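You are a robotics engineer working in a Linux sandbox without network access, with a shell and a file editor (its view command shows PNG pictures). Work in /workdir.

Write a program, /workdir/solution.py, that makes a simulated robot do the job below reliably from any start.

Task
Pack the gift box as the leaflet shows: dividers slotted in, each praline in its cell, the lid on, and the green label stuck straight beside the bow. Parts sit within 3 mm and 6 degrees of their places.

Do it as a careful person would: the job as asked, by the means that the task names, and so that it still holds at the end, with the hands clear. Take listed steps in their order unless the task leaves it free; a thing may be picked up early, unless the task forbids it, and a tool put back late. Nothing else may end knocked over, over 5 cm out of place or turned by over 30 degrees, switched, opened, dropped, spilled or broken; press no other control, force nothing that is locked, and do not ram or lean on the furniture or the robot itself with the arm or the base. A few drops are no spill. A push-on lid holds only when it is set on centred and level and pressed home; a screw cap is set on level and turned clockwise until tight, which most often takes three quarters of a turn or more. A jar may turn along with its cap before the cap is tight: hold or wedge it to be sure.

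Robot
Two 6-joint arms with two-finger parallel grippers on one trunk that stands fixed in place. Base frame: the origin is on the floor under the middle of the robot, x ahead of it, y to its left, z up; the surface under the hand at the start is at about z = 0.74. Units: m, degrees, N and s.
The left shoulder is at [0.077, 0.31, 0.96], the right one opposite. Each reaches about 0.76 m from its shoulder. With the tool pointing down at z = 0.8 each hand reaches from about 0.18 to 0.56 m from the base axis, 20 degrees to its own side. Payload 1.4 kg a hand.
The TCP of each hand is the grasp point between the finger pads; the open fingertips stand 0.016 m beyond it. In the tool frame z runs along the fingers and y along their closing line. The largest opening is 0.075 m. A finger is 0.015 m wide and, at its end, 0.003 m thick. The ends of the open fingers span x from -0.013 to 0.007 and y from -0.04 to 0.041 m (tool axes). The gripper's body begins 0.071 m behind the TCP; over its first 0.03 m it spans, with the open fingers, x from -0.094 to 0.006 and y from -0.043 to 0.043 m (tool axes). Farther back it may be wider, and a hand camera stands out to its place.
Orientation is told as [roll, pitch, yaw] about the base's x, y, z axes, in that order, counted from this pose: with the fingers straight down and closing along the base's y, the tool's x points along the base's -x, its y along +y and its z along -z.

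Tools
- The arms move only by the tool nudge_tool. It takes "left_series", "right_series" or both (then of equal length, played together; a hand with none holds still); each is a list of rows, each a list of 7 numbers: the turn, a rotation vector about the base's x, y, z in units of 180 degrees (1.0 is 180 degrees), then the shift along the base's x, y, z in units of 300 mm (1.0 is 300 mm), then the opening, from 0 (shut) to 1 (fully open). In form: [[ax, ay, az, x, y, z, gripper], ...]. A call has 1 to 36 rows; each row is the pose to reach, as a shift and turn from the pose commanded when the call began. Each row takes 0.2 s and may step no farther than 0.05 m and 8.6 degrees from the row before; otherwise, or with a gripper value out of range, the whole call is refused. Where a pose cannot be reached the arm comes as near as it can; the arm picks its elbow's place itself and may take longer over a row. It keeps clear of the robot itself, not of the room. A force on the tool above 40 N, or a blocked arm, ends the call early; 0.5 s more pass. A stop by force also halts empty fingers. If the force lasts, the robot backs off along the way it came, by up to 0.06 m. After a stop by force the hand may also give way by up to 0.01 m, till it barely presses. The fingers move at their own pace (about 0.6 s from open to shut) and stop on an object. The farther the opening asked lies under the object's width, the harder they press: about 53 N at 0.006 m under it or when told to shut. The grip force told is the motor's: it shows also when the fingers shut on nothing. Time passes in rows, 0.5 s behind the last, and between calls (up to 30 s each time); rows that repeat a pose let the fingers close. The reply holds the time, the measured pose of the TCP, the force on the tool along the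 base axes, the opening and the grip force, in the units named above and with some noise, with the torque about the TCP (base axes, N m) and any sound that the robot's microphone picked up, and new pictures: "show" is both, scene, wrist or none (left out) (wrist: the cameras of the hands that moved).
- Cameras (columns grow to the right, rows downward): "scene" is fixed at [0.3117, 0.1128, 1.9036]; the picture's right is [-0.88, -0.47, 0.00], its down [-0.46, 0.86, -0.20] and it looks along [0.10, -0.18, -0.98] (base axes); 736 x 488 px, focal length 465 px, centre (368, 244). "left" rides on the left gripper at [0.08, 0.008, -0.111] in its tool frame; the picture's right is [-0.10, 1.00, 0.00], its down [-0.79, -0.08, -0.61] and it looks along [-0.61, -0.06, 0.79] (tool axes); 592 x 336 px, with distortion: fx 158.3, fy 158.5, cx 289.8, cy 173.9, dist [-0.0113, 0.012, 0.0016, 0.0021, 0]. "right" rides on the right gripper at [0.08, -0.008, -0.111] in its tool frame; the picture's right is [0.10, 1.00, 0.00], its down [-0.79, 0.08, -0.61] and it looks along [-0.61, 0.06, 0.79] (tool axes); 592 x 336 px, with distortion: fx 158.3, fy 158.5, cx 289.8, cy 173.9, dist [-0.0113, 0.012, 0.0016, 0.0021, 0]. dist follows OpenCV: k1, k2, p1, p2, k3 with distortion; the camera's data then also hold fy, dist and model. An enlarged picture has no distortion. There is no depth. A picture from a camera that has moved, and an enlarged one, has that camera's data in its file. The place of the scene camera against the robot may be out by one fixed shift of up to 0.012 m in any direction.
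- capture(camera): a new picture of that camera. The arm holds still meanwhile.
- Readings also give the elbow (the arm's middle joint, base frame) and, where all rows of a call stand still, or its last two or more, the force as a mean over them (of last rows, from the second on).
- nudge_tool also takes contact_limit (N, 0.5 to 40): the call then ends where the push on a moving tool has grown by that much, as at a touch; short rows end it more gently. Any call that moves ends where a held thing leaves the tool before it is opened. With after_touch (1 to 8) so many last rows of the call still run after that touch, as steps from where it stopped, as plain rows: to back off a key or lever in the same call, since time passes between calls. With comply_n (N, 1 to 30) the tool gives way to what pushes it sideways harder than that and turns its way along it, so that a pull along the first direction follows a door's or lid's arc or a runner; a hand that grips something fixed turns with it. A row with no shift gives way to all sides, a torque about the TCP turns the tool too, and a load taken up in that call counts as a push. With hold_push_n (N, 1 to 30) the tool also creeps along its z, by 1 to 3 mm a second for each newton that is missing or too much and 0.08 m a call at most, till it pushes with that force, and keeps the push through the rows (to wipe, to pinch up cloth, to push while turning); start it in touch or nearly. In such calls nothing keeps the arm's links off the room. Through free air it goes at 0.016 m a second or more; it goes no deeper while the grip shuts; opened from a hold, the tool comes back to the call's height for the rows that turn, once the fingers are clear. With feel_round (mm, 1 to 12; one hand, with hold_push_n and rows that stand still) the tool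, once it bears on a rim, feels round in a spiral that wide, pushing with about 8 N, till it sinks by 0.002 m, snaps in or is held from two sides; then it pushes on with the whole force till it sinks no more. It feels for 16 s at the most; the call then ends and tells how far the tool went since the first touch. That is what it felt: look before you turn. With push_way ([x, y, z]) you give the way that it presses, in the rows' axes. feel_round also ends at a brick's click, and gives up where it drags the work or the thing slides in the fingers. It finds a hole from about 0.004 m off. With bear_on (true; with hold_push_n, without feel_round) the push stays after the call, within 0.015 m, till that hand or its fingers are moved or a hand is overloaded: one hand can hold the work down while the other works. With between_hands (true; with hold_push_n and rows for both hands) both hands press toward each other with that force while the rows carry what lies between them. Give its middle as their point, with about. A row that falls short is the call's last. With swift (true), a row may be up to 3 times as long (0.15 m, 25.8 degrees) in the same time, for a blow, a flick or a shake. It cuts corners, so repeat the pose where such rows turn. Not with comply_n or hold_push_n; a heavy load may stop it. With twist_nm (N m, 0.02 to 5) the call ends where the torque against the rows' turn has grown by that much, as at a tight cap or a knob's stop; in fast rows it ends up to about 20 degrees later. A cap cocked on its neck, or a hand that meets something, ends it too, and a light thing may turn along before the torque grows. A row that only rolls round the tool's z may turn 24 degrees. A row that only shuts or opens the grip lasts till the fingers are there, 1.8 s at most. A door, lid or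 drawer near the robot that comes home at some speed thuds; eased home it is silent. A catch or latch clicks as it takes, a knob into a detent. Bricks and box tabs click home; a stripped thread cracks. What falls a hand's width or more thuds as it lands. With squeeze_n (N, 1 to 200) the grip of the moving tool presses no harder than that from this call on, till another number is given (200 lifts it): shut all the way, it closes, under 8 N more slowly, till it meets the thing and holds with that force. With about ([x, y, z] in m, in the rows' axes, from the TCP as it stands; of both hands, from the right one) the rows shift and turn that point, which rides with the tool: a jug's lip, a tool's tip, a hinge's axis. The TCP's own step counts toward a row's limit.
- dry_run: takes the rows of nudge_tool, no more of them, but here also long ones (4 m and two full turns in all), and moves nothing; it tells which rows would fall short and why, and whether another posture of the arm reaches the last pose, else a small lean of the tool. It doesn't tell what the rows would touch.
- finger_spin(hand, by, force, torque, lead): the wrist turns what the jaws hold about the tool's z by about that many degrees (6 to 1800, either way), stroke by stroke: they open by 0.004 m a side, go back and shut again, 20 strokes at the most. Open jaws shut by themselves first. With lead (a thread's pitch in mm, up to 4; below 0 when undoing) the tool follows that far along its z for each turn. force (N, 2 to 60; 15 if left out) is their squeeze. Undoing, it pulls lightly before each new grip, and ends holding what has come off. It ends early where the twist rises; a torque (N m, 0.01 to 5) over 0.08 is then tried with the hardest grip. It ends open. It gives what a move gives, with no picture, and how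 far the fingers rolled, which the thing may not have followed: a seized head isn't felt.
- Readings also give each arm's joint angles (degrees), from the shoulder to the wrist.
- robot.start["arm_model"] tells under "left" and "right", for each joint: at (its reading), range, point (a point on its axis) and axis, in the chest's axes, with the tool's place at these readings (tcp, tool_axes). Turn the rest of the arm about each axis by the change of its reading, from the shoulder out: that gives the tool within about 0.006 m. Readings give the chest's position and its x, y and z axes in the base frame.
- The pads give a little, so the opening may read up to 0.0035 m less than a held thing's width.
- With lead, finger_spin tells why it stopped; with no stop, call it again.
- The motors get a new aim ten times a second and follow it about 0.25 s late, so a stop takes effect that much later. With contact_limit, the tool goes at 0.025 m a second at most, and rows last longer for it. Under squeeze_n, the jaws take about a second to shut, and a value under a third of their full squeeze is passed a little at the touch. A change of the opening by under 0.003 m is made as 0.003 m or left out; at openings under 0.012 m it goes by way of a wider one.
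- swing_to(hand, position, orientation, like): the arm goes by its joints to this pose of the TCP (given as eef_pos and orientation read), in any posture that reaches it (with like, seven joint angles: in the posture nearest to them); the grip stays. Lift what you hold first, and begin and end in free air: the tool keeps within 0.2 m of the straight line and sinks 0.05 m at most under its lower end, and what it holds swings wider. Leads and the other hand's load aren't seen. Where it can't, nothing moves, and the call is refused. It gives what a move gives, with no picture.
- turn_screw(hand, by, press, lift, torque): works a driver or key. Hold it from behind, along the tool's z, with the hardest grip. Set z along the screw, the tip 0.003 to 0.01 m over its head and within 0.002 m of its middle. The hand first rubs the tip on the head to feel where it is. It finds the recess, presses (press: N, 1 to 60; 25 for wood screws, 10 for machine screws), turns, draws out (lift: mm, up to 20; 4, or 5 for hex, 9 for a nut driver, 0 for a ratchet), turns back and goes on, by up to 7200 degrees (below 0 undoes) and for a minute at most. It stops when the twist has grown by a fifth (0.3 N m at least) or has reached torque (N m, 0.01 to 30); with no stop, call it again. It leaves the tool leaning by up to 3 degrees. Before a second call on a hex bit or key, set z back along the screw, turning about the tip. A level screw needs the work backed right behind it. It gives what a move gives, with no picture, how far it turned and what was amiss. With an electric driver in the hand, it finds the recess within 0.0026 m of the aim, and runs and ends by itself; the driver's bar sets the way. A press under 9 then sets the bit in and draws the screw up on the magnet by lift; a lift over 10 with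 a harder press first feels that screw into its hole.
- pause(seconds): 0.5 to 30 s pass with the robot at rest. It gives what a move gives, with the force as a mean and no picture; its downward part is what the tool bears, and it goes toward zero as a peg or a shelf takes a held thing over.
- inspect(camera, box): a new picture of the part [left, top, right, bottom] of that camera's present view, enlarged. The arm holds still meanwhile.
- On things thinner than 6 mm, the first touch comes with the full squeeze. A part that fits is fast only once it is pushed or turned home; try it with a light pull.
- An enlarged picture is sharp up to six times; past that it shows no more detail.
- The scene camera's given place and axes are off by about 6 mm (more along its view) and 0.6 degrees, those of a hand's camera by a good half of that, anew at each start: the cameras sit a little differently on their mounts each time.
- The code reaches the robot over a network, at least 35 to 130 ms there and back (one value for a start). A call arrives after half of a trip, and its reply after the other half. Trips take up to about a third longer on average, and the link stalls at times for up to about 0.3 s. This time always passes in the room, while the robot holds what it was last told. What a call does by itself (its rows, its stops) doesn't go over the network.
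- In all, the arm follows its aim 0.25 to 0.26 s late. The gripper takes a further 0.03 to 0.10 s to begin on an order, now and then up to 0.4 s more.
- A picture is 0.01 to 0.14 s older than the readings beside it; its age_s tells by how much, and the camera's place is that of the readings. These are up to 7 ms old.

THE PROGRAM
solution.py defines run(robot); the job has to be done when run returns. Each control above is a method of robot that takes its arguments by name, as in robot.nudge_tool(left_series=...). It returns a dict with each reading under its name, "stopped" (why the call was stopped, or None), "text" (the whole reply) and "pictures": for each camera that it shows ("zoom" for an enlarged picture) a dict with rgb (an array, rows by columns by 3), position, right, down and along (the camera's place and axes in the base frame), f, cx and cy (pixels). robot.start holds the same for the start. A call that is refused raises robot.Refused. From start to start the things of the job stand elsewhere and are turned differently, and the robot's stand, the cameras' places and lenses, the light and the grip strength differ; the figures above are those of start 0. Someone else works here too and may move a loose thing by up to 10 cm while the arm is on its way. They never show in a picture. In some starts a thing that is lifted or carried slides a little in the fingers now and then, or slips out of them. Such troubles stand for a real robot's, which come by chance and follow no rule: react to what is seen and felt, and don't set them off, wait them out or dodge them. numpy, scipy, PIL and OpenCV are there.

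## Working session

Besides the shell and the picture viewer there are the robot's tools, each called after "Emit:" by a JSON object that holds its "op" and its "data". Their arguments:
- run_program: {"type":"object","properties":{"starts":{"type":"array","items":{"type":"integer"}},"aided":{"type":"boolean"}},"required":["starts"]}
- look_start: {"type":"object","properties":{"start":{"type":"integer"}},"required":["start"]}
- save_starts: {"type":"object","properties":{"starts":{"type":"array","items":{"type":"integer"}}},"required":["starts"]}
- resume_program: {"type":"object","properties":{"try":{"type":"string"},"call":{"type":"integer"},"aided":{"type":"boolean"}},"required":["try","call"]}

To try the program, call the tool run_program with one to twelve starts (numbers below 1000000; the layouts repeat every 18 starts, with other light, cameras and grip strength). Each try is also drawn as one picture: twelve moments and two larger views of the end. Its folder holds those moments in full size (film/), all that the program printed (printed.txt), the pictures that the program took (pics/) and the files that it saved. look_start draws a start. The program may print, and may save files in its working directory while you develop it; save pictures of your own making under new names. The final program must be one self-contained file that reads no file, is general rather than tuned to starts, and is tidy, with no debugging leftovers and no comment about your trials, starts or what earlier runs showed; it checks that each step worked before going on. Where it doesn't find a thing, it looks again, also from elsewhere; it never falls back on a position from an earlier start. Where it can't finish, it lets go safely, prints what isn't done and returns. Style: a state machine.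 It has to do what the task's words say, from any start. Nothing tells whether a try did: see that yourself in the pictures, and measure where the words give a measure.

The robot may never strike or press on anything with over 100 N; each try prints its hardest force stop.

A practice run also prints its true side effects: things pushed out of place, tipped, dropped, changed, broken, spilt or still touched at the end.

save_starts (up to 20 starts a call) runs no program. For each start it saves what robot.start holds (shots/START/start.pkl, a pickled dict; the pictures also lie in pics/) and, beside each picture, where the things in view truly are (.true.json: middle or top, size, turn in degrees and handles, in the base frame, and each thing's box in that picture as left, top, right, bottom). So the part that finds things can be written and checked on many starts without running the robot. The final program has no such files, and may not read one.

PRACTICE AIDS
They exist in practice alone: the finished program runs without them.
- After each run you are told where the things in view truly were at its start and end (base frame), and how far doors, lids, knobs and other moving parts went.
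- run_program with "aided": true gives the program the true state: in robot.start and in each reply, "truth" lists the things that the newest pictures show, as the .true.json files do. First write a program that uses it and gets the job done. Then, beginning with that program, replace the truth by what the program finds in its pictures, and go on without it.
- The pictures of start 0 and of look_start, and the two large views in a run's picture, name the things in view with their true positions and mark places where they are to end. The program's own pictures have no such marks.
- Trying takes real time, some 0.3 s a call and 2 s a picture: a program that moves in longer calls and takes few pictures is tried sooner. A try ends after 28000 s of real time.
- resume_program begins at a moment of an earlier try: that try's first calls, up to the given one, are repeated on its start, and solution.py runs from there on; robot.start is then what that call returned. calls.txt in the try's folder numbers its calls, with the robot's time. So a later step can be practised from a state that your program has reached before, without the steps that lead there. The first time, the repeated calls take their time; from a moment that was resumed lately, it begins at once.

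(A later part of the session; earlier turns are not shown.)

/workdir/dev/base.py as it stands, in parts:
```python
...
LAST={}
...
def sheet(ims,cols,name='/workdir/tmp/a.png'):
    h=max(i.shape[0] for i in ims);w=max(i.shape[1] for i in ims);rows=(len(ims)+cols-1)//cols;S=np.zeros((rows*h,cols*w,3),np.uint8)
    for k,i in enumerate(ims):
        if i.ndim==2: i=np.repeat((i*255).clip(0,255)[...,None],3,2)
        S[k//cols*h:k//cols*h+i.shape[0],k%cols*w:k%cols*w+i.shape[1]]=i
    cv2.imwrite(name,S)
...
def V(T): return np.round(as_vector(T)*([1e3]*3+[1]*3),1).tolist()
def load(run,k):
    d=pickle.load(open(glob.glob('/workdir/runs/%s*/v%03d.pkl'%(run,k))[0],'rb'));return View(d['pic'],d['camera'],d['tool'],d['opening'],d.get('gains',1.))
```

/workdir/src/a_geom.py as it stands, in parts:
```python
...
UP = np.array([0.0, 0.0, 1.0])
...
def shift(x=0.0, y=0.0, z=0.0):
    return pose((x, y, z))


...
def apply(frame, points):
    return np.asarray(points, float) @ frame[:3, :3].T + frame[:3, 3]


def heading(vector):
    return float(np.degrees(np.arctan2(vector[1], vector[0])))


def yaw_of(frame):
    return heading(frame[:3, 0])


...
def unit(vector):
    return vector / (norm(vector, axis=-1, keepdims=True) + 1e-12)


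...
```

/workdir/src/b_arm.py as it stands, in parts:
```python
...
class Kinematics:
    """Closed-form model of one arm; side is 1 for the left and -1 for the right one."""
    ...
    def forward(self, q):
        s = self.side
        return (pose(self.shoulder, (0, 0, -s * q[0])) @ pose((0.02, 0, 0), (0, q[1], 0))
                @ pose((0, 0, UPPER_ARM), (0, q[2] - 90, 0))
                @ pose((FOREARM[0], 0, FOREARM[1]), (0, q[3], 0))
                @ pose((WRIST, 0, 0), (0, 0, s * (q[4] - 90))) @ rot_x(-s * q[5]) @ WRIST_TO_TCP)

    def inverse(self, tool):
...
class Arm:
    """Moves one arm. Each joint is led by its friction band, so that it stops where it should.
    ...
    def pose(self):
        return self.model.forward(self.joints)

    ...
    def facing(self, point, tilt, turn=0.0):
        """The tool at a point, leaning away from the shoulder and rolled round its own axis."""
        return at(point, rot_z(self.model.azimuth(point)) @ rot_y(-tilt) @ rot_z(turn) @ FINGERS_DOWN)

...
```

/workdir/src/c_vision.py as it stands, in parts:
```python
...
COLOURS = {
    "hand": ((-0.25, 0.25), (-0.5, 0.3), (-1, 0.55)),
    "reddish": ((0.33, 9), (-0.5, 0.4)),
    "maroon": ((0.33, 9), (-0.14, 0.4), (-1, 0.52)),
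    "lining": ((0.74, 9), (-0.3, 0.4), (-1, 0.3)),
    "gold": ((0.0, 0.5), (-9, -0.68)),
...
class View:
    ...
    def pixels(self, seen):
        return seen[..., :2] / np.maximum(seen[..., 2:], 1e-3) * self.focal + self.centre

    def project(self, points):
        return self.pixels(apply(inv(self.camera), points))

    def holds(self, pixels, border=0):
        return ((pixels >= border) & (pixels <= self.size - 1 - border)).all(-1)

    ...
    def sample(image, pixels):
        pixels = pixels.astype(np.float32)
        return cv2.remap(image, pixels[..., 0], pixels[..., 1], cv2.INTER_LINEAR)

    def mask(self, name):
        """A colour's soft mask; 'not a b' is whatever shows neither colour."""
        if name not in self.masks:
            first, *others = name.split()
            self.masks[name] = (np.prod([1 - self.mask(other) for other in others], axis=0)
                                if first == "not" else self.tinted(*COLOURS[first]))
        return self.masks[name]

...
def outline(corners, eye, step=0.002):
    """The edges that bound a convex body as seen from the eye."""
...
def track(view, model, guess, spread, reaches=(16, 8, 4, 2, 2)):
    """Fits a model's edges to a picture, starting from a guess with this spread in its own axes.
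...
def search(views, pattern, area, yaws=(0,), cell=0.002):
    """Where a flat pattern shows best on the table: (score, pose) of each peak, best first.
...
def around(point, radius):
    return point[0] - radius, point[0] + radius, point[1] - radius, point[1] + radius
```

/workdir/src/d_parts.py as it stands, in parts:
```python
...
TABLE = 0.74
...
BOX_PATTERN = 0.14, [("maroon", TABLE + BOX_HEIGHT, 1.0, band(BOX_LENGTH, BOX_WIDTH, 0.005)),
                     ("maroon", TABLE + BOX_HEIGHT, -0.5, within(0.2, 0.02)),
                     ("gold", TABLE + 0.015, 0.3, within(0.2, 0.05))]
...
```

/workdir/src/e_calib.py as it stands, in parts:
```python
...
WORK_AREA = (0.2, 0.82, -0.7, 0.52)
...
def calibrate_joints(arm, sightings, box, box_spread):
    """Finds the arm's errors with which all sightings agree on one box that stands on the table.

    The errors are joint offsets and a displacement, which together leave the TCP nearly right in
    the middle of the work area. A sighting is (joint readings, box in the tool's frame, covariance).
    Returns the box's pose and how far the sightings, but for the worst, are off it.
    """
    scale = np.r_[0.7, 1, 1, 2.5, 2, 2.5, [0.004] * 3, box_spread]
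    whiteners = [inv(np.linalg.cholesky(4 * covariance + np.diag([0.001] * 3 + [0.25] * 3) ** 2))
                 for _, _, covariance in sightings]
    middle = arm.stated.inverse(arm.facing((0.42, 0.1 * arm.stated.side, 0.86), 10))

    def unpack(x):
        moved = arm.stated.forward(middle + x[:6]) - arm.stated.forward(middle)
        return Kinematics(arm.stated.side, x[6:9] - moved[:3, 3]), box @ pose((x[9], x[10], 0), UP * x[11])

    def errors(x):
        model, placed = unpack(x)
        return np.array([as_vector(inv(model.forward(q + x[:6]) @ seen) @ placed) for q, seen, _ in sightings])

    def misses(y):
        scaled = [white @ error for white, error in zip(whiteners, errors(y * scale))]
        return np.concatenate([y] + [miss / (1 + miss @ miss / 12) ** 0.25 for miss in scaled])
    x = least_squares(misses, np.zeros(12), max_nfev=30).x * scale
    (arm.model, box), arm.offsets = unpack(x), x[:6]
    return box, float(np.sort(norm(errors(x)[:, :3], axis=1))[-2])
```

```bash
cd /workdir; cat > tmp/c.py <<'EOF'
exec(open('/workdir/dev/base.py').read())
v=load('014_start8',2);sc,g=search([v],BOX_PATTERN,WORK_AREA,np.arange(-90,90,4),.003)[0];box=track(v,box_edges,g,[.015]*3+[4]*3,(24,12,6,3,2)).pose;print(V(box))
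box=pose((*box[:2,3],TABLE),UP*yaw_of(box));S=[]
for k in range(3,8):
    v=load('014_start8',k);sc,g=search([v],BOX_PATTERN,around(box[:3,3],.12),np.arange(-90,90,4)+58,.003)[0]
    f=track(v,box_edges,g,[.015]*3+[4]*3,(24,12,6,3,2));S.append((Kinematics(-1).inverse(v.tool),inv(v.tool)@f.pose,f.covariance))
class A: pass
a=A();a.stated=a.model=Kinematics(-1);a.facing=lambda *x:Arm.facing(a,*x)
b,e=calibrate_joints(a,S,box,(.03,.03,5));print(V(b),e,a.offsets,a.model.shoulder-a.stated.shoulder)
for q,s,_ in S: print(V(a.model.forward(q+a.offsets)@s))
EOF
python3 tmp/c.py
```

```text
[390.1, -131.2, 740.1, 1.0, -1.8, 58.0]
[388.9, -138.9, 740.0, 0.0, 0.0, 57.8] 0.008335597018698118 [ 0.    0.88  0.27  0.39  1.2  -0.03] [0.   0.01 0.01]
[389.0, -139.7, 740.2, 0.1, -0.1, 57.7]
[389.6, -138.4, 739.3, -0.1, -0.1, 57.9]
[388.3, -138.6, 740.2, 0.2, 0.2, 57.9]
[388.8, -138.2, 740.2, -0.0, 0.0, 57.9]
[389.2, -139.4, 739.9, -0.2, 0.0, 57.5]
```

```bash
cd /workdir; python3 - <<'EOF'
s=open('src/e_calib.py').read()
s=s.replace("""    (arm.model, box), arm.offsets = unpack(x), x[:6]
    return box, float""","""    (arm.model, placed), arm.offsets = unpack(x), x[:6]
    return placed, float""")
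open('src/e_calib.py','w').write(s)
EOF
cat > tmp/c.py <<'EOF'
exec(open('/workdir/dev/base.py').read())
ims=[]
for s in (20,26,30,25,35,27):
    v=load('011_start%d'%s,10);ims+=[v.rgb[:,:,::-1].clip(0,255).astype(np.uint8),np.dstack([v.mask('wood')*0,v.mask('wood'),v.mask('gold')]).__mul__(255).astype(np.uint8)]
sheet(ims[:8],2)
EOF
python3 tmp/c.py
```

```text
(no output)
```

View /workdir/tmp/a.png

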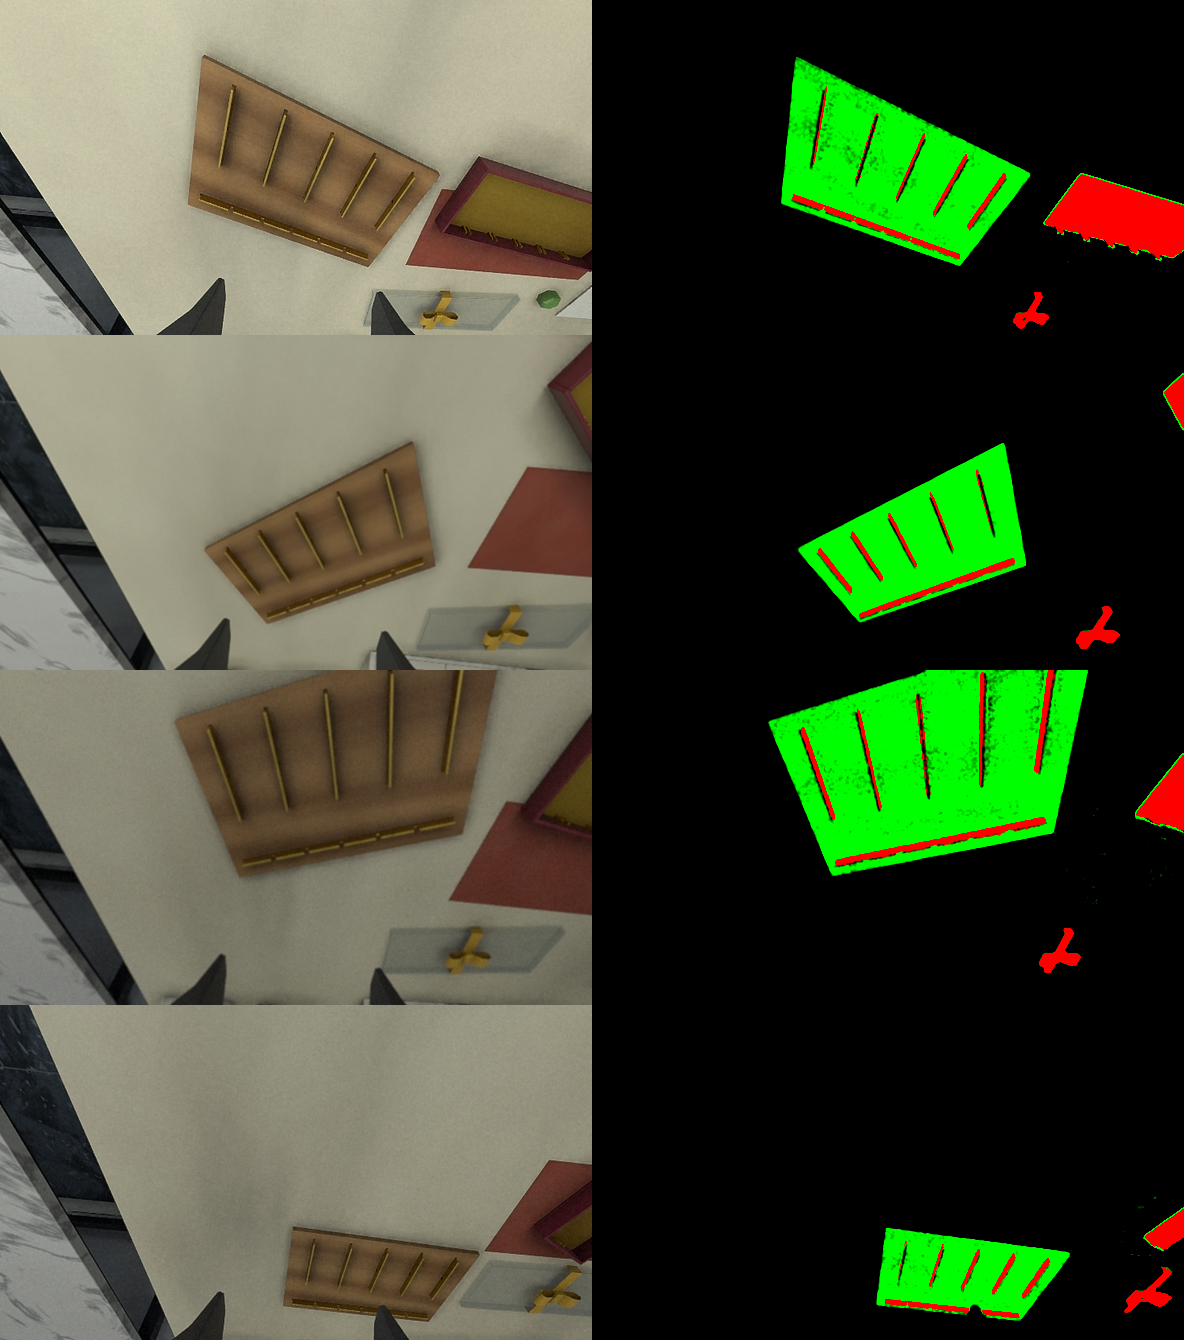

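```bash
cd /workdir; cat > tmp/c.py <<'EOF'
exec(open('/workdir/dev/base.py').read())
COLOURS['wood']=((0.2,0.62),(-0.68,-0.24))
A=pickle.load(open('/workdir/tmp/lay.pkl','rb'))
def cuboid(l,w,h,z0=0): return np.array([(x*l/2,y*w/2,z0+z*h) for x in (-1,1) for y in (-1,1) for z in (0,1)])
ims=[]
for s in (20,26,30,35):
    v=load('011_start%d'%s,10);sh=[t for t in A[s%18] if t['name']=='short divider'];lo=[t for t in A[s%18] if t['name']=='long divider'][0]
    c=np.mean([t['centre'] for t in sh],0);T=pose((c[0],c[1],TABLE),UP*heading(np.array(lo['centre'])-c));print(V(T),norm(np.array(lo['centre'])-c))
    best=[]
    for l in (.148,.15,.152,.154):
      for w in (.256,.258,.26,.262,.264):
        f=track(v,lambda e:[(outline(cuboid(l,w,.01),e),'wood','not wood gold')],T@shift(.025),[.02]*3+[1,1,4],(30,16,8,4,2));best.append((round(np.median(np.abs(LAST['misses'])),3),l,w,V(f.pose),f.pose))
    best.sort(key=lambda b:b[0]);print([b[:4] for b in best if b[2]==.26])
    P=[b for b in best if b[2]==.26][0][4]
    x,y=np.meshgrid(np.arange(-.09,.09,.0005),np.arange(-.14,.14,.0005),indexing='ij')
    im=v.sample(v.rgb,v.project(apply(P,np.stack([x,y,x*0+.02],-1))))[:,:,::-1].clip(0,255).astype(np.uint8).copy()
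    for xx in (-.0625,.0125,.061): im[int(round((xx+.09)/.0005)),::3]=(255,255,255)
    for yy in np.arange(-2,3)*.05: im[::6,int(round((yy+.14)/.0005))]=(255,255,255)
    ims.append(im)
sheet(ims,2)
EOF
python3 tmp/c.py
```

```text
[459.6, -441.4, 740.0, 0.0, 0.0, -17.2] 0.08312352254326093
[(np.float64(0.114), 0.148, 0.26, [495.3, -449.4, 738.2, -0.3, 1.2, -17.1]), (np.float64(0.191), 0.152, 0.26, [496.3, -449.3, 735.3, 1.1, 2.1, -16.1]), (np.float64(0.23), 0.154, 0.26, [497.1, -449.3, 733.9, 1.6, 2.8, -15.8]), (np.float64(0.241), 0.15, 0.26, [495.1, -449.6, 737.2, 0.6, 1.3, -16.3])]
[515.0, -450.0, 740.0, 0.0, 0.0, 30.3] 0.0833546639366989
[(np.float64(0.068), 0.15, 0.26, [533.2, -427.3, 740.3, 0.6, 0.4, 31.6]), (np.float64(0.089), 0.148, 0.26, [532.6, -427.8, 741.1, 1.2, -0.6, 31.8]), (np.float64(0.092), 0.154, 0.26, [534.4, -426.3, 738.5, 0.1, 2.4, 31.7]), (np.float64(0.099), 0.152, 0.26, [533.7, -426.9, 739.6, 0.2, 1.4, 31.6])]
[397.2, -426.0, 740.0, 0.0, 0.0, 18.3] 0.0829785514455392
[(np.float64(0.128), 0.15, 0.26, [410.4, -424.8, 736.7, -0.0, 0.7, 17.5]), (np.float64(0.209), 0.148, 0.26, [410.1, -424.7, 737.7, -0.5, -0.7, 17.1]), (np.float64(0.216), 0.152, 0.26, [410.9, -424.5, 735.5, 0.2, 2.1, 17.8]), (np.float64(0.233), 0.154, 0.26, [410.9, -424.5, 734.4, 0.8, 2.9, 18.2])]
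[450.0, -506.8, 740.0, 0.0, 0.0, -17.7] 0.08292189095769589
[(np.float64(0.081), 0.15, 0.26, [473.8, -510.1, 736.7, -0.4, 1.5, -17.6]), (np.float64(0.111), 0.148, 0.26, [473.1, -509.9, 737.4, -0.4, 0.1, -17.5]), (np.float64(0.121), 0.152, 0.26, [474.4, -510.4, 735.8, -0.2, 2.7, -17.6]), (np.float64(0.274), 0.154, 0.26, [477.3, -510.6, 737.1, -1.2, 0.1, -17.1])]
```

View /workdir/tmp/a.png

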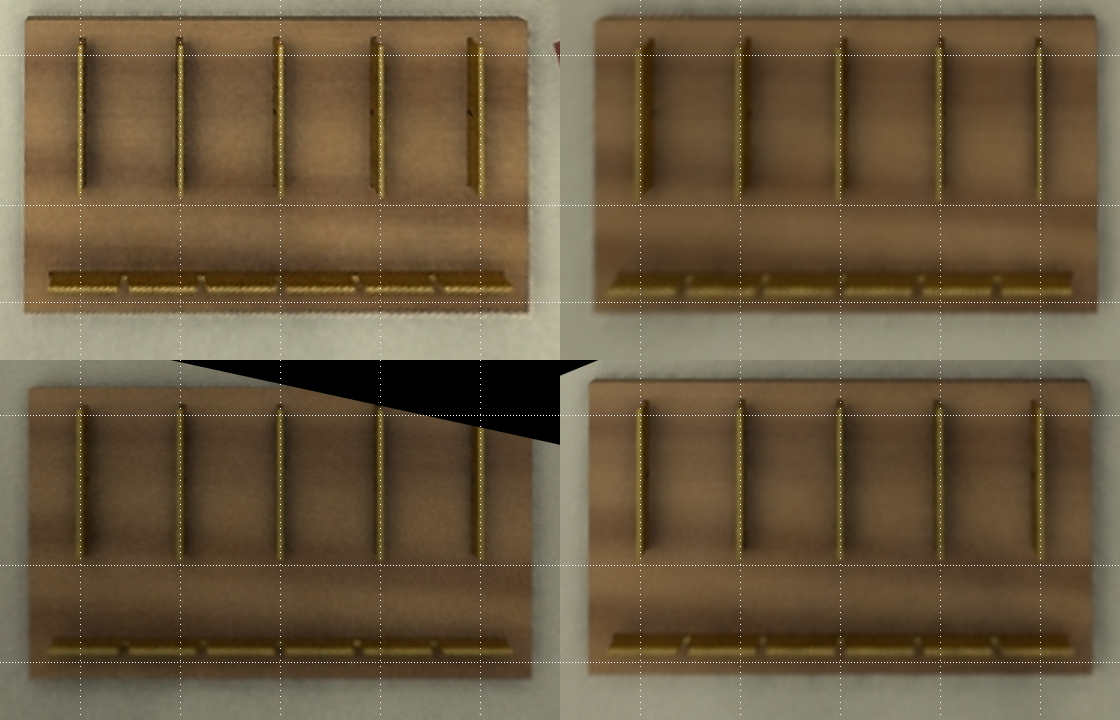

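```bash
cd /workdir
cat > tmp/c.py <<'EOF'
exec(open('/workdir/dev/base.py').read())
A=pickle.load(open('/workdir/tmp/lay.pkl','rb'))
KINDS={'dark':('dark',.012,.0075,.0185),'white':('nut',.022,.002,.0085),'square':('square',.012,.0085,.021),'pink':('pink',.012,.0075,.0185),'green':('green',.012,.0075,.0195),'red':('red',.012,.0075,.0185)}
def spot(view,colour,height,inner,outer,area,cell=.003):
    x,y=np.meshgrid(np.arange(area[0],area[1],cell),np.arange(area[2],area[3],cell),indexing='ij')
    seen=apply(inv(view.camera),np.stack([x,y,np.full_like(x,TABLE+height)],-1))
    a=unit(np.cross(seen,[0,1,0]));b=unit(np.cross(seen,a))
    shown=view.holds(view.pixels(seen),8)&(seen[...,2]>.05)
    def mean(image,r,n): return np.mean([view.sample(image,view.pixels(seen+r*(np.cos(t)*a+np.sin(t)*b))) for t in np.arange(n)*2*np.pi/n],0)
    m=view.mask(colour)*view.clear
    sc=(.75*mean(m,inner,8)+.25*mean(m,inner/2,3)-1.3*mean(m,outer,12))*shown
    out=[]
    while sc.max()>.3:
        k=np.unravel_index(sc.argmax(),sc.shape);out.append((sc[k],x[k],y[k]));sc[np.hypot(x-x[k],y-y[k])<.02]=0
    return out
ims=[]
for s in (20,26,30,25,35,27):
  for k in (117,119,120):
    v=load('011_start%d'%s,k);im=v.rgb[:,:,::-1].clip(0,255).astype(np.uint8).copy();t0=time.time()
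    for n,p in KINDS.items():
        for sc,x,y in spot(v,*p,(.2,.84,-.3,.55)):
            u=v.project(np.array([x,y,TABLE+p[1]])).astype(int);cv2.putText(im,'%s%d'%(n[0],sc*100),(u[0]-12,u[1]-10),0,.4,(255,0,0) if sc>.5 else (0,0,255),1)
    ims.append(im)
print(time.time()-t0)
sheet(ims[:9],3);sheet(ims[9:],3,'/workdir/tmp/b.png')
EOF
python3 tmp/c.py
```

```text
1.2159035205841064
```

View /workdir/tmp/a.png

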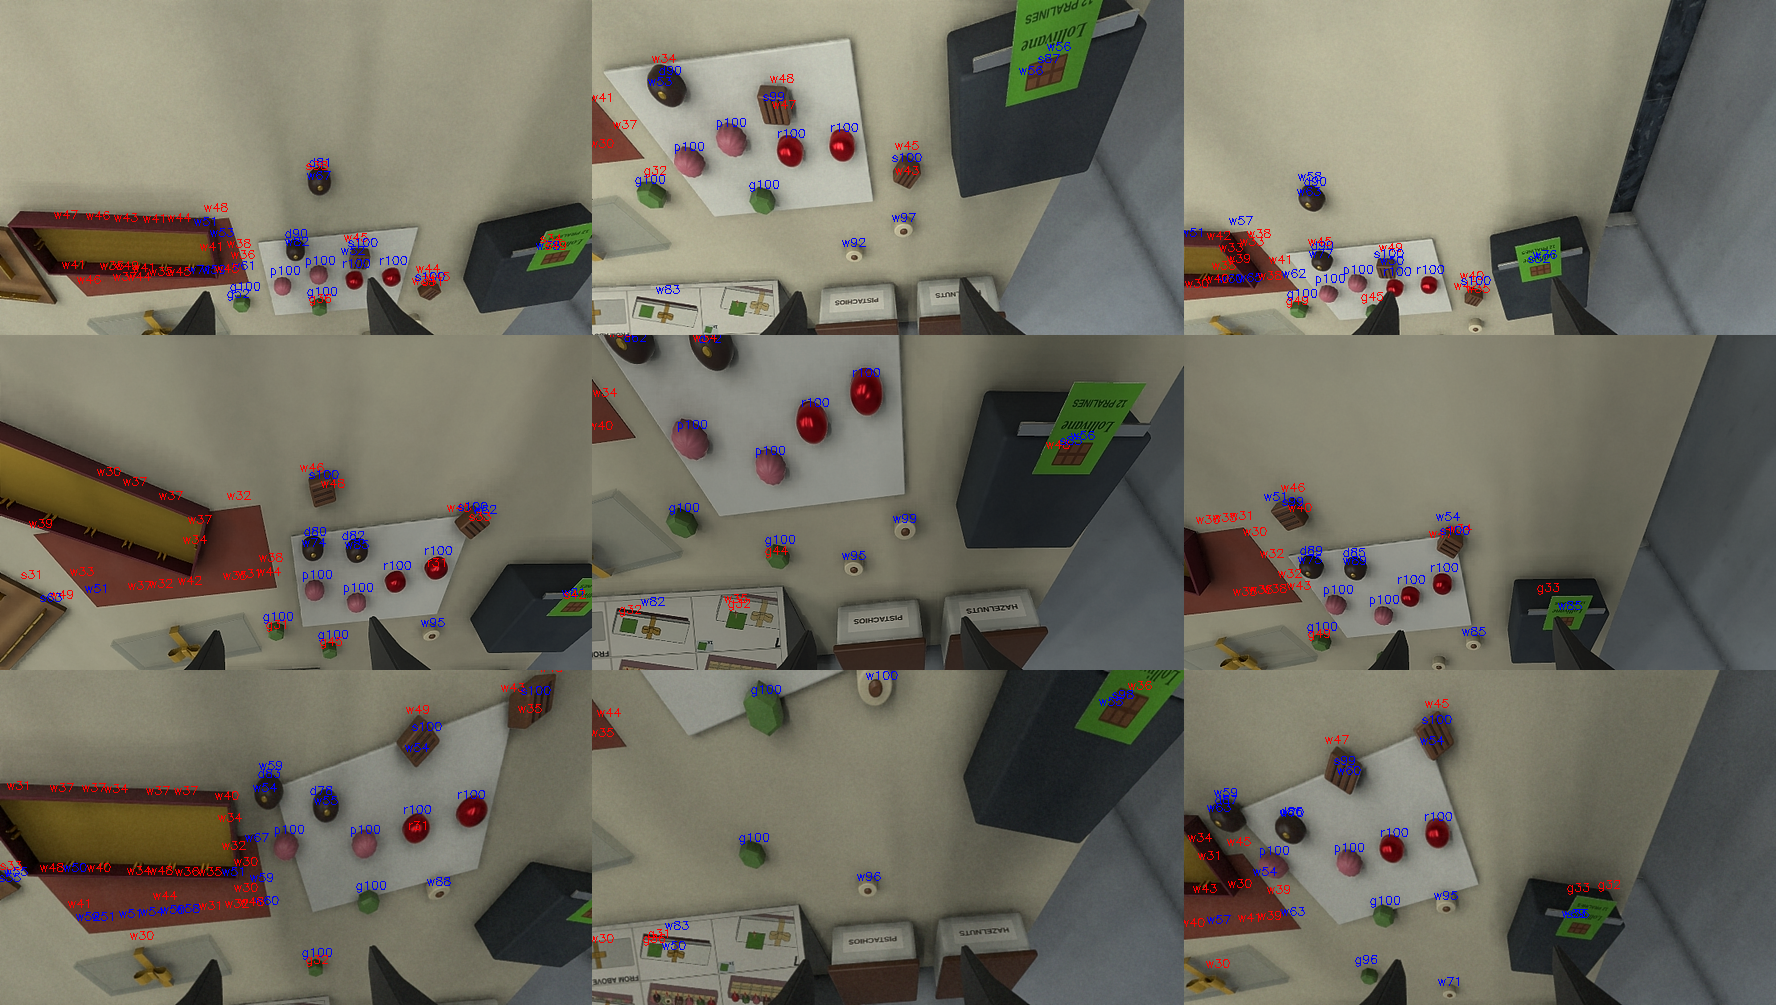

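View /workdir/tmp/b.png

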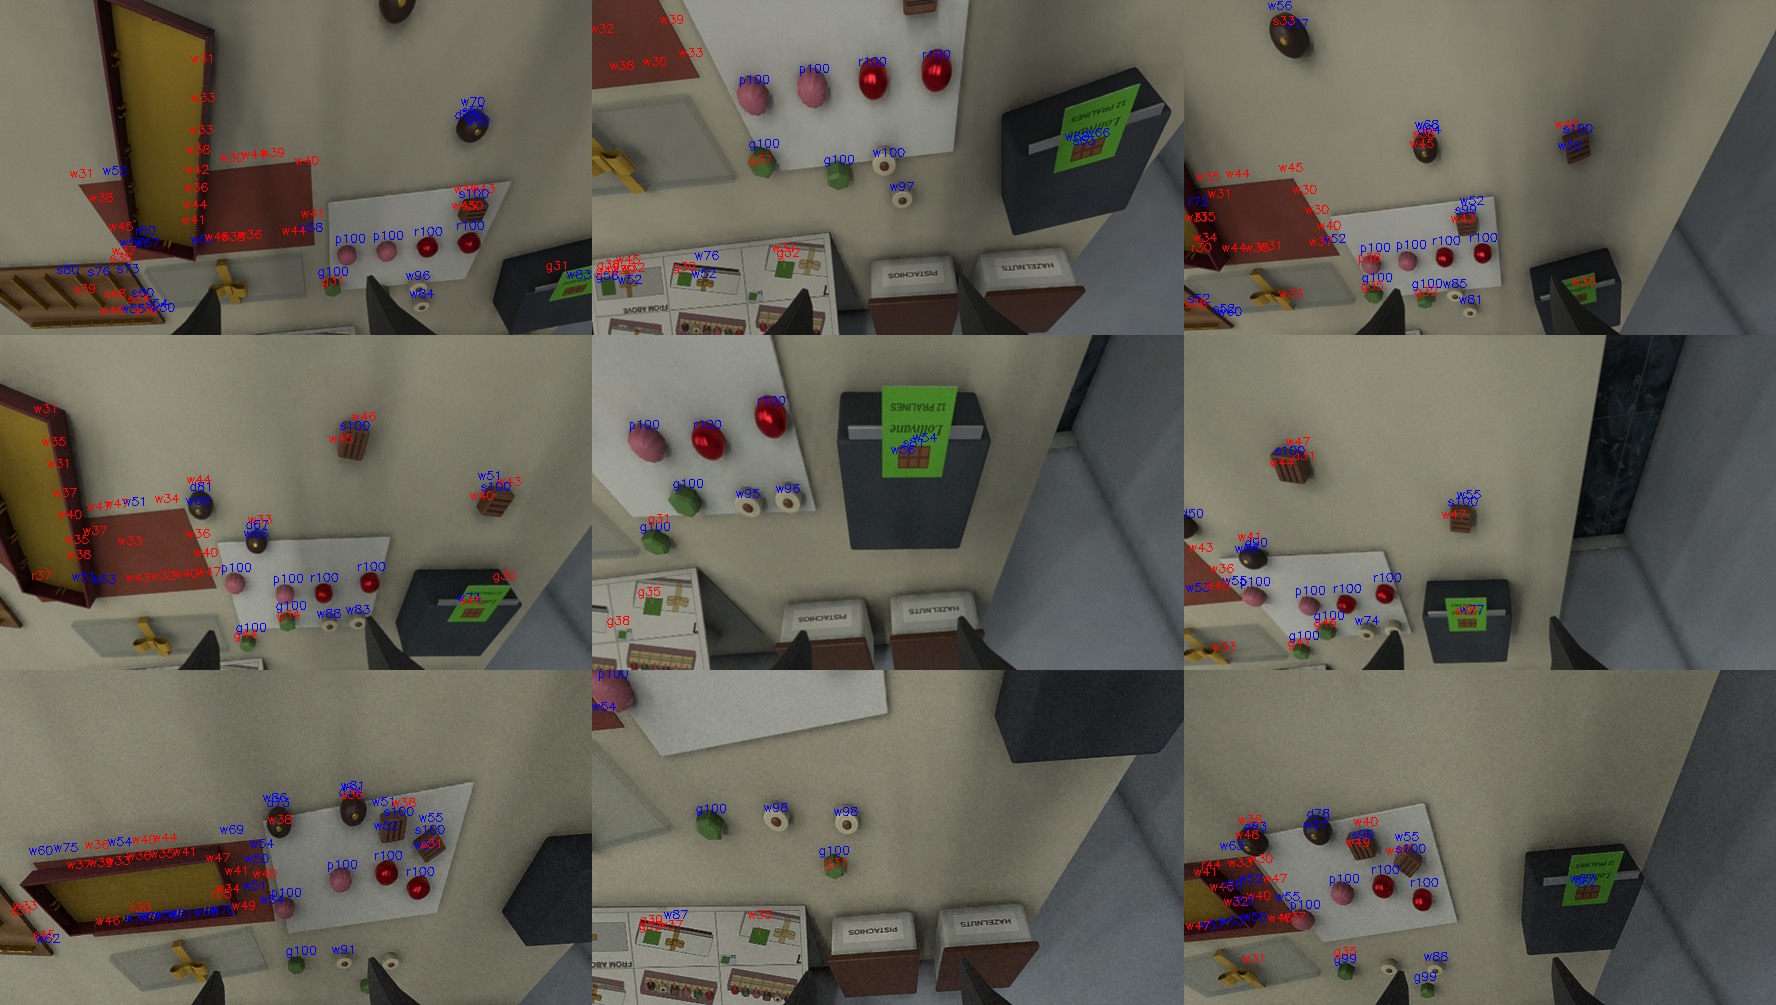

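```bash
cd /workdir; cat > tmp/c2.py <<'EOF'
src=open('/workdir/tmp/c.py').read().split('ims=[]')[0];exec(src)
from collections import defaultdict
for s in (20,26,30,25,35,27):
  D=defaultdict(list)
  for k in (117,119):
    v=load('011_start%d'%s,k)
    for n,p in KINDS.items():
        for sc,x,y in spot(v,*p,(.2,.8,-.1,.4),.002):
            if sc<(.9 if n!='dark' else .62): continue
            if n in('white','square','dark') and min(np.hypot(t['centre'][0]-x,t['centre'][1]-y) for t in A[s%18] if t['name'].startswith(n))>.02: continue
            seen=apply(inv(v.camera),np.array([x,y,TABLE+p[1]]));u=v.pixels(seen);yy,xx=np.mgrid[:336,:592];r=np.hypot(xx-u[0],yy-u[1])*seen[2]/v.focal
            f=np.dstack([v.u,v.v,v.light])
            if n=='white': D['nut'].append(f[r<.0025]);D['cream'].append(f[(r>.007)&(r<.0095)]);D['around'].append(f[(r>.025)&(r<.03)])
            else: D[n].append(f[r<.008])
  print(s)
  for n in D:
    a=np.vstack(D[n]);print('  %-7s'%n,*[np.percentile(a[:,i],[5,50,95]) for i in range(3)])
EOF
python3 tmp/c2.py
```

```text
Traceback (most recent call last):
  File "/workdir/tmp/c2.py", line 14, in <module>
    else: D[n].append(f[r<.008])
                      ~^^^^^^^^
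IndexError: boolean index did not match indexed array along axis 0; size of axis is 335 but size of corresponding boolean axis is 336
```

```bash
cd /workdir; sed -i 's/np.mgrid\[:336,:592\]/np.mgrid[:v.size[1],:v.size[0]]/' tmp/c2.py; python3 tmp/c2.py
```

```text
20
  dark    [0.11 0.2  0.26] [-0.22 -0.14 -0.07] [0.19 0.23 0.38]
  square  [0.29 0.32 0.37] [-0.36 -0.29 -0.23] [0.28 0.36 0.45]
  pink    [0.44 0.5  0.54] [0.04 0.07 0.09] [0.42 0.6  0.79]
  green   [-0.33 -0.28 -0.24] [-0.65 -0.58 -0.51] [0.32 0.45 0.6 ]
  red     [1.28 1.94 2.43] [0.08 0.26 0.51] [0.22 0.3  0.68]
  nut     [0.17 0.25 0.3 ] [-0.33 -0.28 -0.23] [0.39 0.46 0.54]
  cream   [0.02 0.03 0.04] [-0.19 -0.18 -0.17] [0.86 0.96 1.02]
  around  [0.01 0.02 0.03] [-0.18 -0.17 -0.16] [0.74 0.83 0.89]
26
  dark    [0.1  0.19 0.22] [-0.26 -0.1  -0.06] [0.2  0.23 0.39]
  nut     [0.21 0.28 0.32] [-0.35 -0.32 -0.25] [0.37 0.41 0.49]
  cream   [0.03 0.04 0.06] [-0.2  -0.18 -0.17] [0.78 0.9  0.99]
  around  [0.02 0.02 0.03] [-0.16 -0.16 -0.15] [0.65 0.79 0.87]
  square  [0.28 0.31 0.35] [-0.36 -0.27 -0.22] [0.28 0.39 0.52]
  pink    [0.45 0.51 0.54] [0.07 0.09 0.11] [0.48 0.64 0.8 ]
  green   [-0.32 -0.29 -0.26] [-0.67 -0.62 -0.5 ] [0.28 0.39 0.56]
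  red     [1.52 2.06 2.36] [0.18 0.3  0.47] [0.21 0.29 0.69]
30
  dark    [0.08 0.2  0.29] [-0.23 -0.14 -0.06] [0.21 0.26 0.43]
  nut     [0.2  0.35 0.38] [-0.36 -0.33 -0.26] [0.42 0.44 0.55]
  cream   [0.02 0.04 0.22] [-0.29 -0.19 -0.17] [0.51 0.96 1.06]
  around  [0.   0.02 0.03] [-0.17 -0.16 -0.09] [0.74 0.9  0.99]
  square  [0.29 0.33 0.37] [-0.37 -0.3  -0.21] [0.29 0.39 0.44]
  pink    [0.46 0.51 0.55] [0.06 0.08 0.11] [0.47 0.63 0.76]
  green   [-0.33 -0.3  -0.26] [-0.69 -0.6  -0.52] [0.33 0.54 0.62]
  red     [1.58 1.96 2.46] [0.17 0.26 0.46] [0.24 0.3  0.63]
25
  dark    [0.13 0.22 0.27] [-0.73 -0.15 -0.08] [0.24 0.28 0.53]
  nut     [0.21 0.31 0.35] [-0.36 -0.33 -0.24] [0.34 0.38 0.47]
  cream   [0.03 0.04 0.06] [-0.2  -0.18 -0.17] [0.74 0.87 0.98]
  around  [-0.01  0.02  0.05] [-0.2  -0.16 -0.07] [0.62 0.78 0.96]
  square  [0.31 0.34 0.39] [-0.35 -0.32 -0.28] [0.29 0.36 0.41]
  pink    [0.46 0.52 0.55] [0.07 0.08 0.1 ] [0.51 0.71 0.81]
  green   [-0.32 -0.29 -0.26] [-0.64 -0.58 -0.49] [0.33 0.47 0.61]
  red     [1.42 2.02 2.41] [0.15 0.27 0.44] [0.23 0.32 0.78]
35
  dark    [0.12 0.2  0.26] [-0.56 -0.18 -0.08] [0.22 0.25 0.53]
  nut     [0.2  0.31 0.35] [-0.33 -0.3  -0.26] [0.34 0.39 0.43]
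  cream   [0.03 0.04 0.06] [-0.2  -0.18 -0.16] [0.78 0.91 0.96]
  around  [-0.02 -0.    0.03] [-0.16 -0.09 -0.06] [0.57 0.81 0.95]
  square  [0.3  0.33 0.37] [-0.39 -0.28 -0.23] [0.28 0.35 0.41]
  pink    [0.46 0.51 0.54] [0.06 0.08 0.1 ] [0.49 0.65 0.81]
  green   [-0.34 -0.29 -0.26] [-0.66 -0.59 -0.51] [0.32 0.47 0.59]
  red     [1.57 2.05 2.36] [0.17 0.28 0.45] [0.22 0.28 0.65]
27
  dark    [0.09 0.21 0.29] [-0.28 -0.16 -0.05] [0.2  0.26 0.41]
  nut     [0.22 0.34 0.36] [-0.38 -0.32 -0.26] [0.36 0.42 0.48]
  cream   [0.02 0.04 0.05] [-0.2  -0.19 -0.17] [0.83 0.97 1.02]
  around  [0.01 0.03 0.04] [-0.18 -0.16 -0.14] [0.71 0.81 0.88]
  square  [0.28 0.33 0.37] [-0.37 -0.31 -0.25] [0.27 0.37 0.47]
  pink    [0.45 0.51 0.57] [0.06 0.09 0.12] [0.47 0.6  0.74]
  green   [-0.32 -0.28 -0.24] [-0.71 -0.62 -0.53] [0.28 0.41 0.55]
  red     [1.52 2.04 2.55] [0.05 0.25 0.55] [0.2  0.26 0.64]
```

```bash
cd /workdir; cat > tmp/c.py <<'EOF'
exec(open('/workdir/dev/base.py').read())
v=load('014_start8',17);lab=pose((.5492,.4197,.816),UP*-7.6)
x,y=np.meshgrid(.16-np.arange(440)*.0005,.1-np.arange(400)*.0005,indexing='ij')
im=v.sample(v.rgb,v.project(apply(lab,np.stack([x,y,x*0],-1))))[:,:,::-1].clip(0,255).astype(np.uint8).copy()
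v=load('014_start8',16)
im2=(v.sample(v.rgb,v.project(apply(lab,np.stack([x,y,x*0],-1))))[:,:,::-1]*1.6).clip(0,255).astype(np.uint8).copy()
for i in (im,im2): i[::40,::4]=255;i[::4,::40]=255
sheet([im,im2],2)
A=pickle.load(open('/workdir/tmp/lay.pkl','rb'));print([a[0]['yaw'] for a in A])
EOF
python3 tmp/c.py
```

```text
[-53.0, -101.0, -99.0, -106.0, 92.0, -54.0, -87.0, -23.0, 58.0, -88.0, 38.0, -180.0, 82.0, -26.0, 118.0, 100.0, 69.0, 152.0]
```

View /workdir/tmp/a.png

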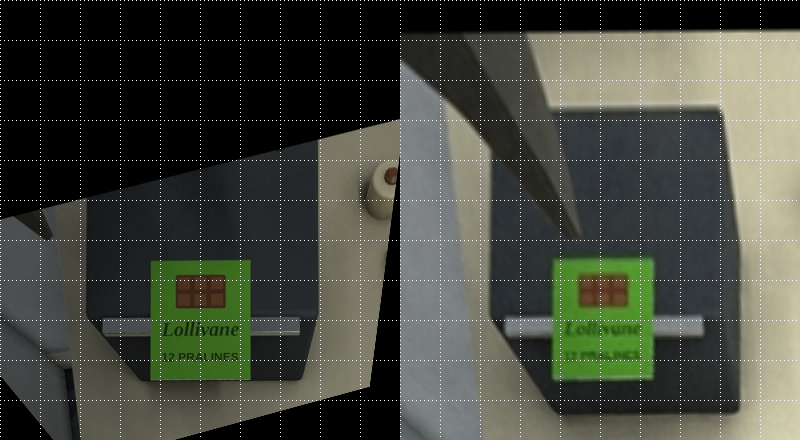

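```bash
cd /workdir; df -h . | tail -1; du -sh runs; ls runs/016_start8/pics | head -30 | tr '\n' ' '; head -3 runs/016_start8/calls.txt; tail -2 runs/016_start8/calls.txt; cat runs/016_start8/pics/*zoom.json | head -c 500
```

```text
/dev/vda        252G  1.9G   80G   3% /
425M	runs
081_scene.json 081_scene.png 088_zoom.json 088_zoom.png 089_zoom.json 089_zoom.png 092_zoom.json 092_zoom.png 093_zoom.json 093_zoom.png 095_zoom.json 095_zoom.png 096_zoom.json 096_zoom.png 098_zoom.json 098_zoom.png 099_zoom.json 099_zoom.png 101_zoom.json 101_zoom.png 102_zoom.json 102_zoom.png 105_zoom.json 105_zoom.png 106_zoom.json 106_zoom.png 108_zoom.json 108_zoom.png 109_zoom.json 109_zoom.png 1 1.0 s swing_to
2 2.1 s swing_to
3 2.9 s nudge_tool
85 157.3 s inspect
86 157.4 s inspect
{"position": [-0.0372, -0.8628, 1.1558], "right": [0.7522, -0.659, 0.0], "down": [-0.2203, -0.2514, -0.9425], "along": [0.6211, 0.7089, -0.3342], "f": 5482.3, "cx": 2142.6, "cy": -299.8, "age_s": 0.085}{"position": [0.2577, -0.1891, 0.9295], "right": [-0.931, 0.2736, -0.2417], "down": [-0.061, 0.536, 0.842], "along": [0.3599, 0.7986, -0.4824], "f": 787.2, "cx": 136.3, "cy": 349.0, "age_s": 0.024}{"position": [-0.0372, -0.8628, 1.1558], "right": [0.7522, -0.659, 0.0], "down": [-0.2203, -0.2514, -
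```

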